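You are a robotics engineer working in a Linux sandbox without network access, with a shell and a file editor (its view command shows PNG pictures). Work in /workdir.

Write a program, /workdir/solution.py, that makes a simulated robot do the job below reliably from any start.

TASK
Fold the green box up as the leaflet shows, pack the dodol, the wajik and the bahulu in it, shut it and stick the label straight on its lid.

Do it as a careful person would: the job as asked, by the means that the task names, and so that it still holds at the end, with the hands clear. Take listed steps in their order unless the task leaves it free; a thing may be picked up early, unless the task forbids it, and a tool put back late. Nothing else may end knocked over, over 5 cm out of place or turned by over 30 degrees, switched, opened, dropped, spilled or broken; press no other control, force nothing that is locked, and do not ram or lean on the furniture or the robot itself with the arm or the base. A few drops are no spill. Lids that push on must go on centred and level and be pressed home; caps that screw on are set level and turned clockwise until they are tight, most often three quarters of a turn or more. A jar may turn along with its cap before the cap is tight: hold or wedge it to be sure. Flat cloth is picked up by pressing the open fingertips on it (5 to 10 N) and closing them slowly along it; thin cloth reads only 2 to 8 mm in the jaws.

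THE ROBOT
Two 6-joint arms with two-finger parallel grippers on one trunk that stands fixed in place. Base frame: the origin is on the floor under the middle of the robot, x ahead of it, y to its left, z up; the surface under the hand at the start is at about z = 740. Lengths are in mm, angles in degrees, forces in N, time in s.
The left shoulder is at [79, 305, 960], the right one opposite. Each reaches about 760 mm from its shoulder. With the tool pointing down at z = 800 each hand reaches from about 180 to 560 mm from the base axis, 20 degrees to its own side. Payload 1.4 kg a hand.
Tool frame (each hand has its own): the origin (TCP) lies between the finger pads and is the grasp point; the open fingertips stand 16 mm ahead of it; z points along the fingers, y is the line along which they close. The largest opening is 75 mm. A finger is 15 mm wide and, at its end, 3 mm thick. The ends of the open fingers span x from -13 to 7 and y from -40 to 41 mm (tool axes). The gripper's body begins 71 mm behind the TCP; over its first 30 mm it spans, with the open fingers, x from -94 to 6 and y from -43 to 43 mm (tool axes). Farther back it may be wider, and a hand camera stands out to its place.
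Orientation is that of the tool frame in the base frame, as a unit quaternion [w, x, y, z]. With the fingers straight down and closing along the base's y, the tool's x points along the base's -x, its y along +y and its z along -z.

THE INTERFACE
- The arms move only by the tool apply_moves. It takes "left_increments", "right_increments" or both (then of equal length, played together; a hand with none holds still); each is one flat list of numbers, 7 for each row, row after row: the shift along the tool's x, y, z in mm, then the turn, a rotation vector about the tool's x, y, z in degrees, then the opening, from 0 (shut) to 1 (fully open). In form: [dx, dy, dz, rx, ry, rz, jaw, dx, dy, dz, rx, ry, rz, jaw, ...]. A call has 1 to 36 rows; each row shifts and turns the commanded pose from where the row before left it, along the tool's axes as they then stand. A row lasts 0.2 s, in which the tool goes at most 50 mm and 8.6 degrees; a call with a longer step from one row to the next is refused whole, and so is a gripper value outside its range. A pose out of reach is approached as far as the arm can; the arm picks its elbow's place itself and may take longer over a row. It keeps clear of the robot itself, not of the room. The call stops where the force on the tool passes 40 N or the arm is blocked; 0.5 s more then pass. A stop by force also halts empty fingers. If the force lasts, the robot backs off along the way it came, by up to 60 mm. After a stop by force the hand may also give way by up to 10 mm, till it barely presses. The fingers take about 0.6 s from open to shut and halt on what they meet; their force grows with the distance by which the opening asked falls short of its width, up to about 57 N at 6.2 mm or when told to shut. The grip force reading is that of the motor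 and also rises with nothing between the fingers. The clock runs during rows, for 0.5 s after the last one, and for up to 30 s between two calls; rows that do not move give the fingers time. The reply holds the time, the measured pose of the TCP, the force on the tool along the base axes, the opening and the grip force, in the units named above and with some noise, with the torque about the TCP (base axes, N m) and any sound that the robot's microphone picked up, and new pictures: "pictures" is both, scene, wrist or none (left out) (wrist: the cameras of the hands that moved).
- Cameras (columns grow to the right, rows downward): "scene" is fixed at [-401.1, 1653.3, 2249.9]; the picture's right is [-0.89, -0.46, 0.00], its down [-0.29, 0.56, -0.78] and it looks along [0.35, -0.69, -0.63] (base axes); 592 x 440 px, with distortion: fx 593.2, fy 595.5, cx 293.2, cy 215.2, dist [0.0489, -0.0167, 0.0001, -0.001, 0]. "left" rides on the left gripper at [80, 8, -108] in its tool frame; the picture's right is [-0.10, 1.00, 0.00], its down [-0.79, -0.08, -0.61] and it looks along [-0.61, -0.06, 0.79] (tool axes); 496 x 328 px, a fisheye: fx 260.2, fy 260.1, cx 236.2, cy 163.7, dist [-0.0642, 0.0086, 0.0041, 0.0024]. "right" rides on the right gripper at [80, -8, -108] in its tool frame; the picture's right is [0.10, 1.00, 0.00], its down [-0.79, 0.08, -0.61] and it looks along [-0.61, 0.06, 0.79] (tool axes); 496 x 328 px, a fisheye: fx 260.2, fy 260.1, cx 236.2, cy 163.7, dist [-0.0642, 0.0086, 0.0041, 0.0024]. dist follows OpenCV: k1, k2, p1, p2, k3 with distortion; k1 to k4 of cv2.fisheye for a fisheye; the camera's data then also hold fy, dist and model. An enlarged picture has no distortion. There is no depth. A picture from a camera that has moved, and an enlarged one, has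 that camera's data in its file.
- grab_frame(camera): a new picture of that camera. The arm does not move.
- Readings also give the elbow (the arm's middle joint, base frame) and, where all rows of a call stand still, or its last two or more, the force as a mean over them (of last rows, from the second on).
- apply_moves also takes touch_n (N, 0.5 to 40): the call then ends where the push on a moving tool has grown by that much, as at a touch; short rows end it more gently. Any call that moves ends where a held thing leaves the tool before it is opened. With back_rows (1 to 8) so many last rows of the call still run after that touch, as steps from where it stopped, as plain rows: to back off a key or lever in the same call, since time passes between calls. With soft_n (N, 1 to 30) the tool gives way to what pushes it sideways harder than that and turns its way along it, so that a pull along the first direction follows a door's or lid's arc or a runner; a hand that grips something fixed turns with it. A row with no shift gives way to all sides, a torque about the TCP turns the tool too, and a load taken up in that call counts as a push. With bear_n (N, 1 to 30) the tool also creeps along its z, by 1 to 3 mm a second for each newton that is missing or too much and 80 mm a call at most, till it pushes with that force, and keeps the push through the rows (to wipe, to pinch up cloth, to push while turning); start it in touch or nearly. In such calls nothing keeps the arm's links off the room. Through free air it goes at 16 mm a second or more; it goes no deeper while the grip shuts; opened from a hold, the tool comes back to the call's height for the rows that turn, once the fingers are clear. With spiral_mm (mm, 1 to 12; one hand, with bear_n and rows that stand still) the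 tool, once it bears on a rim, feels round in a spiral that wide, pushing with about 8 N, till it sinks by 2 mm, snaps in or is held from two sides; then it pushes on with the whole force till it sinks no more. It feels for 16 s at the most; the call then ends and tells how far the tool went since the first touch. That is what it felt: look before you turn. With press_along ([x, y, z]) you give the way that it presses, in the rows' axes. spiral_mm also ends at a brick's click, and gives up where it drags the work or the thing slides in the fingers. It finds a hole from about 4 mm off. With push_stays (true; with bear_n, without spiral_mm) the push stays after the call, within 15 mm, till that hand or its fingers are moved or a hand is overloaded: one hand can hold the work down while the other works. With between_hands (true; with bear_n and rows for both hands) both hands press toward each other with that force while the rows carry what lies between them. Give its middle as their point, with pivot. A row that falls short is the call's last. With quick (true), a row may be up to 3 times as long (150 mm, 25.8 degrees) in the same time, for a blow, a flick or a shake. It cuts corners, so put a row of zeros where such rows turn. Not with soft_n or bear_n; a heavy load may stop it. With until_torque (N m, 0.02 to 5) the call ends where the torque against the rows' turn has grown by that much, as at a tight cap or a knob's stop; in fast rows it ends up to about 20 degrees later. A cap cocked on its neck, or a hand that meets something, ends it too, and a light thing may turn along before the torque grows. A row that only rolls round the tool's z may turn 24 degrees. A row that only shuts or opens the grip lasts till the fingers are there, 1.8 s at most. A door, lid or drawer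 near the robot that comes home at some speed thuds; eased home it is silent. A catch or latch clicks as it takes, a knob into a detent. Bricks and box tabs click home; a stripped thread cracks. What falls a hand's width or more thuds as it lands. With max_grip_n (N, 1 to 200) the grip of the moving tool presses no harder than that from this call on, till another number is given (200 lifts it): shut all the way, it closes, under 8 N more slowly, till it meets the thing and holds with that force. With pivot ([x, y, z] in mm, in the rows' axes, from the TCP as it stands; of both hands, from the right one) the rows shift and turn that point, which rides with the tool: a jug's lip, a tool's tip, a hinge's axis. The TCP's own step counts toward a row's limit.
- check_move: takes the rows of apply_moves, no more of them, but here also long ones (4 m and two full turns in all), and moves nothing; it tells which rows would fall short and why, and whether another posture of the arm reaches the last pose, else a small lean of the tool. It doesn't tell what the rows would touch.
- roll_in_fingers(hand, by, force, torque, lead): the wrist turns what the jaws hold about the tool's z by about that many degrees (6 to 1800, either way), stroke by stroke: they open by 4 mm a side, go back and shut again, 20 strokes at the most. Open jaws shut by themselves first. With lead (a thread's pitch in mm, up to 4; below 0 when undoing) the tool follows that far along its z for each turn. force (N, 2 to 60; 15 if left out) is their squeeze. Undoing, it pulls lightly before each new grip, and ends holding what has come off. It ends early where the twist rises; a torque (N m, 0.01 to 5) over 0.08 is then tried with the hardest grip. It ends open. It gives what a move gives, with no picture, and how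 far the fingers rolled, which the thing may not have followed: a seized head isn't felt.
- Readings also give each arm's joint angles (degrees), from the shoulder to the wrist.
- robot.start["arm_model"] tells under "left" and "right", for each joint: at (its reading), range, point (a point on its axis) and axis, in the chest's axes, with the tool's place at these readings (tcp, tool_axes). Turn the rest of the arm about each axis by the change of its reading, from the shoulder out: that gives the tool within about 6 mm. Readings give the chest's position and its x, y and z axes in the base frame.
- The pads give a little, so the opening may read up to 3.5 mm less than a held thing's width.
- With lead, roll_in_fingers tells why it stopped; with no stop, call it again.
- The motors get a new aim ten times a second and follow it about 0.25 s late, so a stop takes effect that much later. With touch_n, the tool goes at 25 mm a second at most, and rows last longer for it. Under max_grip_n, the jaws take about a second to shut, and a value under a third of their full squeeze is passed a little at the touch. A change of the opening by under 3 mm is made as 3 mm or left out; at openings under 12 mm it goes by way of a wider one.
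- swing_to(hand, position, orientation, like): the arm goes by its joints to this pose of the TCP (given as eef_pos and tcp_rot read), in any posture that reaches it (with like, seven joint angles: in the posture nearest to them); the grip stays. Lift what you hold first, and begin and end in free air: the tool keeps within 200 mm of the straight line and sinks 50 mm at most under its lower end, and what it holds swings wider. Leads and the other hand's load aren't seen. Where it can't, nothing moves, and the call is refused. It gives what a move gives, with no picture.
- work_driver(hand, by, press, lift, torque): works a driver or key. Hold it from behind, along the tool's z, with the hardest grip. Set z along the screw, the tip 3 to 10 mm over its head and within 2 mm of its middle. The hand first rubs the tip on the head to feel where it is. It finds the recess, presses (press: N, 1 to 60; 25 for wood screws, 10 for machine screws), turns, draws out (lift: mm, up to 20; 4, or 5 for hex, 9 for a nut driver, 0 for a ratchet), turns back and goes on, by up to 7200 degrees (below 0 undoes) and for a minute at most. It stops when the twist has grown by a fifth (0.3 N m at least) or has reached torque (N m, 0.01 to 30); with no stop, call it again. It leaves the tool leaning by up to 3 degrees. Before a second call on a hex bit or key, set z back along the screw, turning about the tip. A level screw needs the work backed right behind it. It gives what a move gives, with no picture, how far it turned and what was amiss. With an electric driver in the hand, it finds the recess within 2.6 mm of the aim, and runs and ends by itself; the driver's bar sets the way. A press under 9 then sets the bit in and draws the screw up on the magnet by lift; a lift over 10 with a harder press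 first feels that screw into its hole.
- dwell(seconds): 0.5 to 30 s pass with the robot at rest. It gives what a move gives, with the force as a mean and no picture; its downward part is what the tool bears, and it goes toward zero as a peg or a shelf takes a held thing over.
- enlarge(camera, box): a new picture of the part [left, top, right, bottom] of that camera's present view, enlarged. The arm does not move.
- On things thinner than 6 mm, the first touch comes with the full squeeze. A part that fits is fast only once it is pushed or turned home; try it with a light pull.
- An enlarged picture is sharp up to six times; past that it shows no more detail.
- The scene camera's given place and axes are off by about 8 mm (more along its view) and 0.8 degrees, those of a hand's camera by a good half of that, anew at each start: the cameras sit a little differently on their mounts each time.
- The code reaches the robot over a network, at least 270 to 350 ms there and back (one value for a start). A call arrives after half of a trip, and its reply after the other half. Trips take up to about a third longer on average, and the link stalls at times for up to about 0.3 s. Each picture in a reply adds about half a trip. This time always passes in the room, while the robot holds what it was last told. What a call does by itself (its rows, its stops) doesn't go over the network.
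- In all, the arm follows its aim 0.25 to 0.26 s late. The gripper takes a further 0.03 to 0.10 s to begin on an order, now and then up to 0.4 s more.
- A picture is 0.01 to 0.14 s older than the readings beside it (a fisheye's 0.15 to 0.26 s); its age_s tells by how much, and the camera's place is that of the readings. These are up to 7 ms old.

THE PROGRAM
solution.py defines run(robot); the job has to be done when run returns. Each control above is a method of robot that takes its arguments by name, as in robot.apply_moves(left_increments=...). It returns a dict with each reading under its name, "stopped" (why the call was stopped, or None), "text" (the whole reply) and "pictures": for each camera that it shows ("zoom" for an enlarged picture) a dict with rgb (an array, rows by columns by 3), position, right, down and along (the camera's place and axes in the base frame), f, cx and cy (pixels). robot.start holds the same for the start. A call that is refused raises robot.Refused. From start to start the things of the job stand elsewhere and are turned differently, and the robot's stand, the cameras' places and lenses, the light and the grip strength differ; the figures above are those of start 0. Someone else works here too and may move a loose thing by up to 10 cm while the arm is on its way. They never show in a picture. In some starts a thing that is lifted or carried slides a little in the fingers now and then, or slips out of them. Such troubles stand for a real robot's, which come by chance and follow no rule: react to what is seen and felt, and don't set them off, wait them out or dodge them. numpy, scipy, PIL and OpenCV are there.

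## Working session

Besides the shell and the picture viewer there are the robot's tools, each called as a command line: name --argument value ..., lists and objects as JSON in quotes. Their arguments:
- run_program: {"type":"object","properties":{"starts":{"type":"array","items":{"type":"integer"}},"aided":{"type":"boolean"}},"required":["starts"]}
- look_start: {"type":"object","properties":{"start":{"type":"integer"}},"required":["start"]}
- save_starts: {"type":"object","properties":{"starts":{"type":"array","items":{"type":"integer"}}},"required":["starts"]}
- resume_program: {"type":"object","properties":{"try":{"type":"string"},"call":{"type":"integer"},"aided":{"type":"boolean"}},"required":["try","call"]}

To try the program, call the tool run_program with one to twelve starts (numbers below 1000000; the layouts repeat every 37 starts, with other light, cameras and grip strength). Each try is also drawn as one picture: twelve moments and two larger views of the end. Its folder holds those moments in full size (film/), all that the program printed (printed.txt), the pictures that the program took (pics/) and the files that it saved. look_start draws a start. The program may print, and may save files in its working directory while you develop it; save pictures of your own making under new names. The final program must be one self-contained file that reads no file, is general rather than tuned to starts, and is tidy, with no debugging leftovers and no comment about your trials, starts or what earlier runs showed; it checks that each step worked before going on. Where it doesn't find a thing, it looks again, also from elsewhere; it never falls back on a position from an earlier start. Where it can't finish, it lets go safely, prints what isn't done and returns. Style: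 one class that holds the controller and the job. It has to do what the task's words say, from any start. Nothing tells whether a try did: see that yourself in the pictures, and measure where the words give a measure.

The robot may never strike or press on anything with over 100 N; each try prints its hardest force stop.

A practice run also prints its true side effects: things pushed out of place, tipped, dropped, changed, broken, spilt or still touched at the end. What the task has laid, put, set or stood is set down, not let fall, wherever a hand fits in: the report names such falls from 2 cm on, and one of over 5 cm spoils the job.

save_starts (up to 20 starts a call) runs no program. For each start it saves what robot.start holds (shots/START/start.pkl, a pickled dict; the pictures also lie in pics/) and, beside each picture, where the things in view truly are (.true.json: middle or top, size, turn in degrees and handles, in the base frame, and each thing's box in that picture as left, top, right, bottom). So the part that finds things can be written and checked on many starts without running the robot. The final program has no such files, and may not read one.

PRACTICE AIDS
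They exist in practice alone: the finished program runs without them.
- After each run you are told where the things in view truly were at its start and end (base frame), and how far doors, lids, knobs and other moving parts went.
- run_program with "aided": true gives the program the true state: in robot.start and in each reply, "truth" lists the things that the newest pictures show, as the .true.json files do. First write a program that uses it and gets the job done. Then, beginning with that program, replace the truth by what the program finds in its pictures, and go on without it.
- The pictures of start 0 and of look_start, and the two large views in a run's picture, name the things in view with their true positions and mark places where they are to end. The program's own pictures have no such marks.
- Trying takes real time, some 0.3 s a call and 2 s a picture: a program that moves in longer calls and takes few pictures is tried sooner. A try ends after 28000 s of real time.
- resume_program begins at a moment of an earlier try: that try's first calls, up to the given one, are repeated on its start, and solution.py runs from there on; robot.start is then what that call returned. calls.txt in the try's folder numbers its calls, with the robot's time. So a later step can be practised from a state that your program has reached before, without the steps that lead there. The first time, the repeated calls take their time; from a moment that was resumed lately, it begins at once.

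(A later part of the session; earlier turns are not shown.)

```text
truly, at the start (base frame, mm): green box middle [305.0, -53.0, 741.0], turned -88.0 degrees; dodol middle [567.0, 133.0, 749.0], turned -11.0 degrees; green box inside top [309.0, -52.0, 743.0], turned -88.0 degrees; wajik middle [459.0, 240.0, 749.0], turned 154.0 degrees; bahulu middle [288.0, 271.0, 749.0], turned -12.0 degrees; label middle [579.0, -324.0, 815.0], turned -128.0 degrees; green box right back ear middle [392.0, -169.0, 741.0], turned to 0.0 degrees (shut 90.0, open 0.0); green box right outer wall middle [309.0, -183.0, 741.0], turned to -0.0 degrees (shut 90.0, open 0.0); green box right wall top middle [310.0, -217.0, 741.0], turned to 0.0 degrees (shut 90.0, open 0.0); green box right inner wall middle [311.0, -252.0, 741.0], turned to 0.0 degrees (shut 90.0, open 0.0); green box right lid wing middle [478.0, -157.0, 741.0], turned to 0.0 degrees (shut 90.0, open 0.0); green box back wall middle [390.0, -50.0, 741.0], turned to -0.0 degrees (shut 90.0, open 0.0); green box right front ear middle [224.0, -174.0, 741.0], turned to -0.0 degrees (shut 90.0, open 0.0); green box lid middle [474.0, -47.0, 741.0], turned to -0.0 degrees (shut 90.0, open 0.0); green box left inner wall middle [298.0, 146.0, 741.0], turned to 0.0 degrees (shut 90.0, open 0.0); green box front wall middle [219.0, -55.0, 741.0], turned to -0.0 degrees (shut 90.0, open 0.0)
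truly, at the end (base frame, mm): label middle [426.0, -38.0, 804.0], turned -71.0 degrees; green box right wall top middle [451.0, -123.0, 805.0], turned to 79.2 degrees (shut 90.0, open 0.0); green box right outer wall middle [452.0, -126.0, 773.0], turned to 89.7 degrees (shut 90.0, open 0.0); green box right inner wall middle [450.0, -119.0, 775.0], turned to 100.1 degrees (shut 90.0, open 0.0); green box right lid wing middle [449.0, -113.0, 779.0], turned to 93.3 degrees (shut 90.0, open 0.0); label feeder middle [613.0, -350.0, 777.0], turned -128.0 degrees; green box front wall middle [368.0, -51.0, 773.0], turned to 89.3 degrees (shut 90.0, open 0.0); green box left wall top middle [387.0, 57.0, 805.0], turned to 75.5 degrees (shut 90.0, open 0.0); green box tuck flap middle [371.0, -50.0, 772.0], turned to 88.4 degrees (shut 90.0, open 0.0); green box left outer wall middle [386.0, 60.0, 773.0], turned to 89.7 degrees (shut 90.0, open 0.0); green box left inner wall middle [388.0, 53.0, 775.0], turned to 103.6 degrees (shut 90.0, open 0.0); green box left lid wing middle [391.0, 49.0, 779.0], turned to 89.6 degrees (shut 90.0, open 0.0); green box lid middle [419.0, -33.0, 802.0], turned to 91.3 degrees (shut 90.0, open 0.0)
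truly, parts that move: green box right back ear turns from 90 (shut) to 0 (open) degrees: 0 at the start, -0.6 to 131.2 on the way, 89.5 at the end; green box right outer wall turns from 90 (shut) to 0 (open) degrees: -0 at the start, -0.6 to 90.5 on the way, 89.7 at the end; green box right wall top turns from 90 (shut) to 0 (open) degrees: 0 at the start, -2.6 to 80.2 on the way, 79.2 at the end; green box right inner wall turns from 90 (shut) to 0 (open) degrees: 0 at the start, -0.2 to 139.6 on the way, 100.1 at the end; green box right lid wing turns from 90 (shut) to 0 (open) degrees: 0 at the start, 0 to 156.3 on the way, 93.3 at the end; green box back wall turns from 90 (shut) to 0 (open) degrees: -0 at the start, -0 to 143.3 on the way, 91.2 at the end; green box right front ear turns from 90 (shut) to 0 (open) degrees: -0 at the start, -9.5 to 131.5 on the way, 89.5 at the end; green box lid turns from 90 (shut) to 0 (open) degrees: -0 at the start, -2.3 to 91.5 on the way, 91.3 at the end
trying again: the arm stopped: stopped in row 4 (left hand): the held thing left the tool; the commanded pose is now the measured one
trying again: the arm stopped: stopped in row 8 (left hand): the held thing left the tool; the commanded pose is now the measured one
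trying again: the arm stopped: stopped in row 4 (left hand): the held thing left the tool; the commanded pose is now the measured one
trying again: the left hand can't reach there
trying again: the box is not as it was
trying again: the box is not as it was
done

start 171: the program ran to its end; ended at 2079 s after 771 calls; force stops 0; side effects: none; picture: runs/048_start171/film.png
truly, at the start (base frame, mm): green box middle [368.0, 42.0, 741.0], turned -87.0 degrees; dodol middle [667.0, 267.0, 749.0], turned -64.0 degrees; green box inside top [372.0, 42.0, 743.0], turned -87.0 degrees; wajik middle [527.0, 359.0, 749.0], turned 30.0 degrees; bahulu middle [396.0, 377.0, 749.0], turned 108.0 degrees; label middle [500.0, -179.0, 815.0], turned -126.0 degrees; green box right front ear middle [289.0, -81.0, 741.0], turned to -0.0 degrees (shut 90.0, open 0.0); green box left inner wall middle [359.0, 241.0, 741.0], turned to 0.0 degrees (shut 90.0, open 0.0); green box front wall middle [283.0, 38.0, 741.0], turned to 0.0 degrees (shut 90.0, open 0.0); green box left wall top middle [360.0, 207.0, 741.0], turned to 0.0 degrees (shut 90.0, open 0.0); green box left front ear middle [278.0, 157.0, 741.0], turned to -0.0 degrees (shut 90.0, open 0.0); green box left outer wall middle [362.0, 172.0, 741.0], turned to -0.0 degrees (shut 90.0, open 0.0); green box right outer wall middle [374.0, -88.0, 741.0], turned to -0.0 degrees (shut 90.0, open 0.0); green box right wall top middle [375.0, -123.0, 741.0], turned to 0.0 degrees (shut 90.0, open 0.0); green box right inner wall middle [377.0, -157.0, 741.0], turned to 0.0 degrees (shut 90.0, open 0.0); green box left back ear middle [446.0, 164.0, 741.0], turned to 0.0 degrees (shut 90.0, open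 0.0)
truly, at the end (base frame, mm): label middle [452.0, 65.0, 804.0], turned -146.0 degrees; green box front wall middle [421.0, 111.0, 773.0], turned to 89.2 degrees (shut 90.0, open 0.0); green box tuck flap middle [423.0, 109.0, 772.0], turned to 88.3 degrees (shut 90.0, open 0.0); label feeder middle [535.0, -205.0, 777.0], turned -126.0 degrees; green box left wall top middle [531.0, 121.0, 805.0], turned to 85.9 degrees (shut 90.0, open 0.0); green box lid middle [453.0, 66.0, 802.0], turned to 91.3 degrees (shut 90.0, open 0.0); green box left inner wall middle [527.0, 119.0, 774.0], turned to 93.4 degrees (shut 90.0, open 0.0); green box left outer wall middle [533.0, 123.0, 773.0], turned to 89.6 degrees (shut 90.0, open 0.0); green box right wall top middle [374.0, 12.0, 805.0], turned to 78.8 degrees (shut 90.0, open 0.0); green box right inner wall middle [377.0, 14.0, 775.0], turned to 100.4 degrees (shut 90.0, open 0.0); green box right outer wall middle [372.0, 10.0, 773.0], turned to 89.7 degrees (shut 90.0, open 0.0)
truly, parts that move: green box right front ear turns from 90 (shut) to 0 (open) degrees: -0 at the start, -6.7 to 132.4 on the way, 89.5 at the end; green box left inner wall turns from 90 (shut) to 0 (open) degrees: 0 at the start, -0.2 to 130.8 on the way, 93.4 at the end; green box front wall turns from 90 (shut) to 0 (open) degrees: 0 at the start, 0 to 139.4 on the way, 89.2 at the end; green box left wall top turns from 90 (shut) to 0 (open) degrees: 0 at the start, -2.6 to 90.2 on the way, 85.9 at the end; green box left front ear turns from 90 (shut) to 0 (open) degrees: -0 at the start, -6.7 to 134.4 on the way, 89.5 at the end; green box left outer wall turns from 90 (shut) to 0 (open) degrees: -0 at the start, -0.1 to 90.5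 on the way, 89.6 at the end; green box right outer wall turns from 90 (shut) to 0 (open) degrees: -0 at the start, -5.2 to 90.5 on the way, 89.7 at the end; green box right wall top turns from 90 (shut) to 0 (open) degrees: 0 at the start, -2.9 to 81 on the way, 78.8 at the end
trying again: the box is not as it was
trying again: the step would fall short: row 5, 6, 26, 27, 28, 29, 30, 31 (row 5: the arm would meet the other arm; short by 9.0 mm and 0.0 degrees; another posture of the arm reaches the last pose)
trying again: no step can be done with the box where it is
trying again: no step can be done with the box where it is
done

start 172: the program ran to its end; ended at 2982 s after 1083 calls; force stops 0; side effects: none; picture: runs/048_start172/film.png
truly, at the start (base frame, mm): green box middle [444.0, -63.0, 741.0], turned 10.0 degrees; dodol middle [234.0, 240.0, 749.0], turned 16.0 degrees; green box inside top [443.0, -59.0, 743.0], turned 10.0 degrees; wajik middle [267.0, 352.0, 749.0], turned -16.0 degrees; bahulu middle [419.0, 328.0, 749.0], turned -37.0 degrees; label middle [439.0, -282.0, 815.0], turned -104.0 degrees; green box left lid wing middle [305.0, 84.0, 741.0], turned to 0.0 degrees (shut 90.0, open 0.0); label feeder middle [481.0, -292.0, 777.0], turned -104.0 degrees; green box tuck flap middle [399.0, 183.0, 741.0], turned to -0.0 degrees (shut 90.0, open 0.0); green box lid middle [414.0, 104.0, 741.0], turned to -0.0 degrees (shut 90.0, open 0.0); green box left back ear middle [312.0, -2.0, 741.0], turned to 0.0 degrees (shut 90.0, open 0.0); green box left front ear middle [342.0, -167.0, 741.0], turned to -0.0 degrees (shut 90.0, open 0.0); green box back wall middle [429.0, 21.0, 741.0], turned to -0.0 degrees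 (shut 90.0, open 0.0); green box right lid wing middle [522.0, 123.0, 741.0], turned to 0.0 degrees (shut 90.0, open 0.0); green box left outer wall middle [316.0, -86.0, 741.0], turned to -0.0 degrees (shut 90.0, open 0.0); green box left inner wall middle [248.0, -99.0, 741.0], turned to 0.0 degrees (shut 90.0, open 0.0)
truly, at the end (base frame, mm): green box middle [562.0, -162.0, 741.0], turned -174.0 degrees; dodol middle [615.0, -147.0, 752.0], turned -174.0 degrees; green box inside top [563.0, -166.0, 743.0], turned -174.0 degrees; wajik middle [511.0, -166.0, 752.0], turned -173.0 degrees; bahulu middle [564.0, -153.0, 752.0], turned -173.0 degrees; label middle [439.0, -283.0, 815.0], turned -103.0 degrees; label feeder middle [481.0, -293.0, 777.0], turned -103.0 degrees; green box right wall top middle [468.0, -172.0, 805.0], turned to 84.1 degrees (shut 90.0, open 0.0); green box right lid wing middle [476.0, -167.0, 815.0], turned to 92.1 degrees (shut 90.0, open 0.0); green box right outer wall middle [464.0, -172.0, 773.0], turned to 89.6 degrees (shut 90.0, open 0.0); green box right inner wall middle [471.0, -172.0, 774.0], turned to 95.3 degrees (shut 90.0, open 0.0); green box lid middle [563.0, -172.0, 834.0], turned to 54.2 degrees (shut 90.0, open 0.0); green box back wall middle [568.0, -215.0, 773.0], turned to 91.2 degrees (shut 90.0, open 0.0)
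truly, parts that move: green box left lid wing turns from 90 (shut) to 0 (open) degrees: 0 at the start, -4.9 to 153.4 on the way, 91.5 at the end; green box tuck flap turns from 90 (shut) to 0 (open) degrees: -0 at the start, -8.7 to 105.9 on the way, 45.4 at the end; green box lid turns from 90 (shut) to 0 (open) degrees: -0 at the start, -1.6 to 87.4 on the way, 54.2 at the end; green box left back ear turns from 90 (shut) to 0 (open) degrees: 0 at the start, -24.5 to 134.1 on the way, 89.5 at the end; green box left front ear turns from 90 (shut) to 0 (open) degrees: -0 at the start, -11.4 to 123.6 on the way, 89.5 at the end; green box back wall turns from 90 (shut) to 0 (open) degrees: -0 at the start, -0.1 to 146.6 on the way, 91.2 at the end; green box right lid wing turns from 90 (shut) to 0 (open) degrees: 0 at the start, -1.8 to 154.5 on the way, 92.1 at the end; green box left outer wall turns from 90 (shut) to 0 (open) degrees: -0 at the start, -0.4 to 94.8 on the way, 89.7 at the end
trying again: the flap is not in the fingers
trying again: the flap is not in the fingers
trying again: the flap is not in the fingers
trying again: no step can be done with the box where it is
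trying again: no step can be done with the box where it is
trying again: no step can be done with the box where it is
trying again: no step can be done with the box where it is
trying again: no step can be done with the box where it is
trying again: no step can be done with the box where it is
trying again: no step can be done with the box where it is
trying again: no step can be done with the box where it is
trying again: the arm stopped: stopped in row 21 (right hand): the arm was blocked (forearm on the other arm); the commanded pose is now the measured one
trying again: no step can be done with the box where it is
trying again: the box is not as it was
trying again: the box is not as it was
trying again: no step can be done with the box where it is
trying again: no step can be done with the box where it is
trying again: no step can be done with the box where it is
trying again: no step can be done with the box where it is
trying again: no step can be done with the box where it is
trying again: no step can be done with the box where it is
trying again: no step can be done with the box where it is
trying again: no step can be done with the box where it is
trying again: no step can be done with the box where it is
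trying again: no step can be done with the box where it is
not done: the lid is not shut

start 173: the program ran to its end; ended at 2169 s after 808 calls; force stops 4, the hardest at 40 N; side effects: none; picture: runs/048_start173/film.png
truly, at the start (base frame, mm): green box middle [420.0, 9.0, 741.0], turned -116.0 degrees; dodol middle [591.0, 127.0, 749.0], turned -112.0 degrees; green box inside top [423.0, 8.0, 743.0], turned -116.0 degrees; wajik middle [548.0, 281.0, 749.0], turned 5.0 degrees; bahulu middle [399.0, 272.0, 749.0], turned -46.0 degrees; label middle [441.0, -482.0, 815.0], turned -86.0 degrees; green box right wall top middle [347.0, -139.0, 741.0], turned to 0.0 degrees (shut 90.0, open 0.0); green box right inner wall middle [332.0, -169.0, 741.0], turned to 0.0 degrees (shut 90.0, open 0.0); green box right outer wall middle [363.0, -107.0, 741.0], turned to -0.0 degrees (shut 90.0, open 0.0); green box right front ear middle [292.0, -60.0, 741.0], turned to -0.0 degrees (shut 90.0, open 0.0); green box right back ear middle [443.0, -134.0, 741.0], turned to 0.0 degrees (shut 90.0, open 0.0); green box front wall middle [343.0, 47.0, 741.0], turned to 0.0 degrees (shut 90.0, open 0.0); green box right lid wing middle [524.0, -164.0, 741.0], turned to 0.0 degrees (shut 90.0, open 0.0); green box back wall middle [497.0, -28.0, 741.0], turned to -0.0 degrees (shut 90.0, open 0.0); green box lid middle [572.0, -65.0, 741.0], turned to -0.0 degrees (shut 90.0, open 0.0); green box left front ear middle [396.0, 153.0, 741.0], turned to -0.0 degrees (shut 90.0, open 0.0)
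truly, at the end (base frame, mm): green box middle [429.0, 18.0, 741.0], turned -51.0 degrees; green box inside top [432.0, 21.0, 743.0], turned -51.0 degrees; wajik middle [457.0, -28.0, 752.0], turned 128.0 degrees; label middle [441.0, -482.0, 815.0], turned -86.0 degrees; label feeder middle [484.0, -479.0, 777.0], turned -86.0 degrees; green box left wall top middle [369.0, 92.0, 805.0], turned to 75.3 degrees (shut 90.0, open 0.0); green box left back ear middle [392.0, 111.0, 771.0], turned to 89.5 degrees (shut 90.0, open 0.0); green box left outer wall middle [367.0, 95.0, 773.0], turned to 89.7 degrees (shut 90.0, open 0.0); green box left lid wing middle [371.0, 81.0, 802.0], turned to 94.6 degrees (shut 90.0, open 0.0); green box left inner wall middle [371.0, 89.0, 775.0], turned to 103.8 degrees (shut 90.0, open 0.0); green box tuck flap middle [392.0, -12.0, 815.0], turned to 104.7 degrees (shut 90.0, open 0.0); green box right lid wing middle [481.0, -52.0, 802.0], turned to 88.7 degrees (shut 90.0, open 0.0); green box right wall top middle [489.0, -55.0, 805.0], turned to 79.3 degrees (shut 90.0, open 0.0); green box front wall middle [387.0, -16.0, 773.0], turned to 89.5 degrees (shut 90.0, open 0.0); green box right outer wall middle [492.0, -58.0, 773.0], turned to 89.7 degrees (shut 90.0, open 0.0)
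truly, parts that move: green box right wall top turns from 90 (shut) to 0 (open) degrees: 0 at the start, -2.6 to 80.5 on the way, 79.3 at the end; green box right inner wall turns from 90 (shut) to 0 (open) degrees: 0 at the start, -0.1 to 138.9 on the way, 99.9 at the end; green box right outer wall turns from 90 (shut) to 0 (open) degrees: -0 at the start, -0.1 to 90.5 on the way, 89.7 at the end; green box right front ear turns from 90 (shut) to 0 (open) degrees: -0 at the start, -9.7 to 128.7 on the way, 89.5 at the end; green box right back ear turns from 90 (shut) to 0 (open) degrees: 0 at the start, -20.4 to 134.9 on the way, 89.5 at the end; green box front wall turns from 90 (shut) to 0 (open) degrees: 0 at the start, 0 to 141.1 on the way, 89.5 at the end; green box right lid wing turns from 90 (shut) to 0 (open) degrees: 0 at the start, 0 to 154 on the way, 88.7 at the end; green box back wall turns from 90 (shut) to 0 (open) degrees: -0 at the start, -0 to 145.1 on the way, 91.2 at the end
trying again: the box is not as it was
trying again: no step can be done with the box where it is
trying again: the arm stopped: stopped in row 25 (right hand): the force on the tool passed its limit at 40 N (the readings are from after the stop); the commanded pose is now the measured one
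trying again: the arm stopped: stopped in row 24 (right hand): the force on the tool passed its limit at 40 N (the readings are from after the stop); the commanded pose is now the measured one
trying again: the box is not as it was
trying again: the arm stopped: stopped in row 8 (right hand): the force on the tool passed its limit at 40 N (the readings are from after the stop); the commanded pose is now the measured one
trying again: the arm stopped: stopped in row 24 (right hand): the force on the tool passed its limit at 40 N (the readings are from after the stop); the commanded pose is now the measured one
not done: the lid is not shut
```

```bash
cd /workdir
ls runs/048_start164 runs/048_start164/pics | head -30; head -5 runs/048_start164/calls.txt; tail -70 runs/048_start173/calls.txt | cut -c1-200
```

```text
runs/048_start164:
calls.txt
film
film.png
pics
printed.txt
solution.py

runs/048_start164/pics:
000_left.json
000_left.png
000_right.json
000_right.png
000_scene.json
000_scene.png
004_left.json
004_left.png
006_left.json
006_left.png
009_left.json
009_left.png
011_left.json
011_left.png
014_left.json
014_left.png
016_left.json
016_left.png
020_left.json
020_left.png
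022_left.json
1 3.7 s apply_moves
2 6.4 s apply_moves
3 6.7 s grab_frame
4 9.4 s apply_moves
5 9.8 s grab_frame
739 2015.6 s apply_moves
740 2023.7 s apply_moves
741 2029.9 s apply_moves
742 2032.0 s apply_moves
743 2033.3 s apply_moves
744 2033.6 s grab_frame
745 2037.8 s apply_moves
746 2038.1 s grab_frame
747 2042.6 s apply_moves
748 2042.9 s check_move
749 2043.2 s grab_frame
750 2046.0 s apply_moves
751 2047.4 s apply_moves
752 2049.2 s apply_moves
753 2049.6 s grab_frame
754 2052.1 s apply_moves
755 2052.4 s grab_frame
756 2059.1 s apply_moves
757 2059.4 s check_move
758 2059.7 s grab_frame
759 2062.6 s apply_moves
760 2063.6 s apply_moves
761 2064.7 s apply_moves
762 2072.7 s apply_moves
763 2079.0 s apply_moves
764 2081.1 s apply_moves
765 2083.5 s apply_moves
766 2083.8 s grab_frame
767 2088.2 s apply_moves
768 2088.5 s check_move
769 2088.8 s grab_frame
770 2091.1 s apply_moves
771 2092.1 s apply_moves
772 2093.2 s apply_moves
773 2095.6 s apply_moves
774 2097.0 s apply_moves
775 2098.5 s apply_moves
776 2100.3 s apply_moves
777 2101.5 s swing_to
778 2103.1 s apply_moves
779 2103.4 s grab_frame
780 2106.3 s apply_moves
781 2106.7 s check_move
782 2107.0 s grab_frame
783 2109.5 s apply_moves
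784 2110.5 s apply_moves
785 2111.6 s apply_moves
786 2119.8 s apply_moves
787 2126.0 s apply_moves
788 2128.0 s apply_moves
789 2129.6 s apply_moves
790 2129.9 s grab_frame
791 2133.3 s apply_moves
792 2133.6 s check_move
793 2133.9 s grab_frame
794 2136.2 s apply_moves
795 2137.2 s apply_moves
796 2138.3 s apply_moves
797 2146.3 s apply_moves
798 2151.9 s apply_moves
799 2153.3 s apply_moves
800 2154.7 s apply_moves
801 2156.6 s apply_moves
802 2157.8 s swing_to
803 2159.4 s apply_moves
804 2159.7 s grab_frame
805 2162.6 s apply_moves
806 2163.8 s apply_moves
807 2165.0 s apply_moves
808 2169.3 s apply_moves
```

View /workdir/runs/048_start173/film.png

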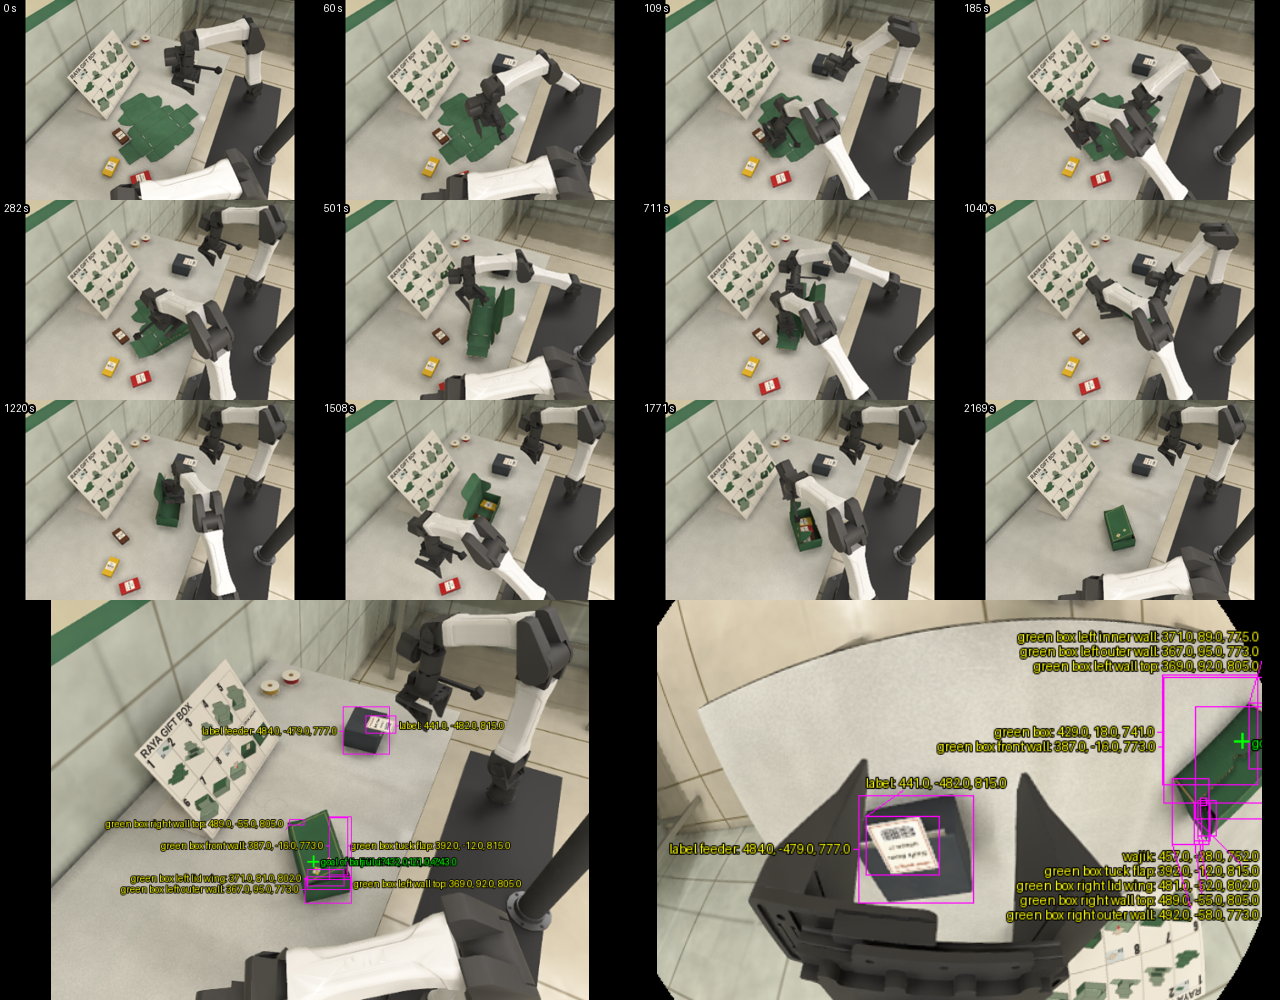

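View /workdir/runs/048_start166/film.png

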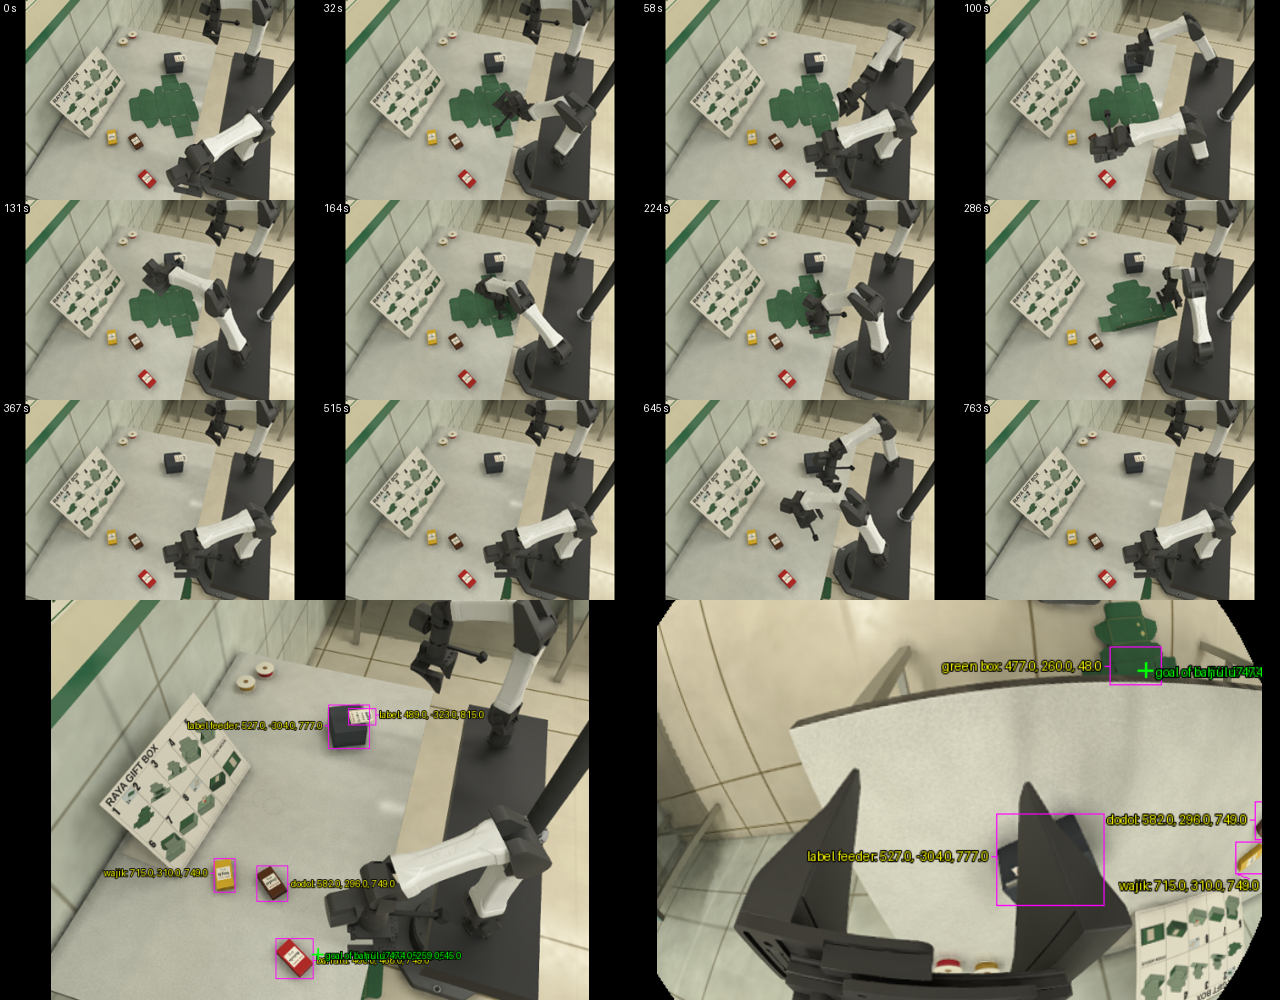

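```bash
cd /workdir; cat mont.py; for s in 173 164 172; do ls runs/048_start$s/pics/*.png | tail -34 | xargs -n1 basename | tr '\n' ' '; echo; done; python3 mont.py v/m173.png 5 0.62 $(ls runs/048_start173/pics/*.png | tail -25); python3 mont.py v/m164.png 5 0.62 $(ls runs/048_start164/pics/*.png | tail -45 | head -30)
```

```text
import sys, cv2, numpy as np
def mont(files, out, cols=2, scale=1.0, labels=None):
    ims=[cv2.imread(f) if isinstance(f,str) else f for f in files]
    ims=[cv2.resize(i,None,fx=scale,fy=scale,interpolation=cv2.INTER_CUBIC if scale>1 else cv2.INTER_AREA) for i in ims]
    h=max(i.shape[0] for i in ims); w=max(i.shape[1] for i in ims)
    rows=(len(ims)+cols-1)//cols
    M=np.zeros((rows*h,cols*w,3),np.uint8)
    for k,i in enumerate(ims):
        r,c=divmod(k,cols); i=i.copy()
        t=labels[k] if labels else (files[k].split('/')[-1] if isinstance(files[k],str) else str(k))
        cv2.putText(i,str(t),(4,14),0,0.45,(0,255,255),1,cv2.LINE_AA)
        M[r*h:r*h+i.shape[0],c*w:c*w+i.shape[1]]=i
    cv2.imwrite(out,M)
if __name__=='__main__':
    mont(sys.argv[4:],sys.argv[1],int(sys.argv[2]),float(sys.argv[3]))
663_right.png 671_right.png 675_left.png 679_left.png 682_left.png 686_left.png 689_left.png 697_left.png 700_left.png 714_left.png 718_right.png 733_right.png 736_right.png 749_right.png 752_right.png 766_right.png 769_right.png 780_right.png 783_right.png 794_right.png 797_right.png 805_right.png 807_right.png 810_right.png 814_right.png 816_right.png 819_right.png 828_right.png 831_right.png 841_right.png 844_right.png 852_right.png 855_right.png 866_right.png 
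795_left.png 798_left.png 802_left.png 806_left.png 820_left.png 824_right.png 832_right.png 835_right.png 843_right.png 845_right.png 848_right.png 857_right.png 860_right.png 868_right.png 870_right.png 873_left.png 877_right.png 885_right.png 888_right.png 896_right.png 900_right.png 908_right.png 911_right.png 919_right.png 922_right.png 930_right.png 933_right.png 941_right.png 944_right.png 951_right.png 954_right.png 962_right.png 965_right.png 973_right.png 
831_left.png 833_left.png 835_left.png 837_left.png 840_left.png 851_left.png 852_left.png 861_left.png 863_left.png 866_left.png 874_left.png 876_left.png 878_left.png 881_left.png 893_left.png 894_left.png 903_left.png 906_left.png 911_left.png 914_left.png 920_left.png 923_left.png 933_left.png 936_right.png 945_right.png 948_left.png 952_left.png 956_right.png 963_right.png 966_left.png 972_left.png 976_right.png 981_right.png 984_right.png 
```

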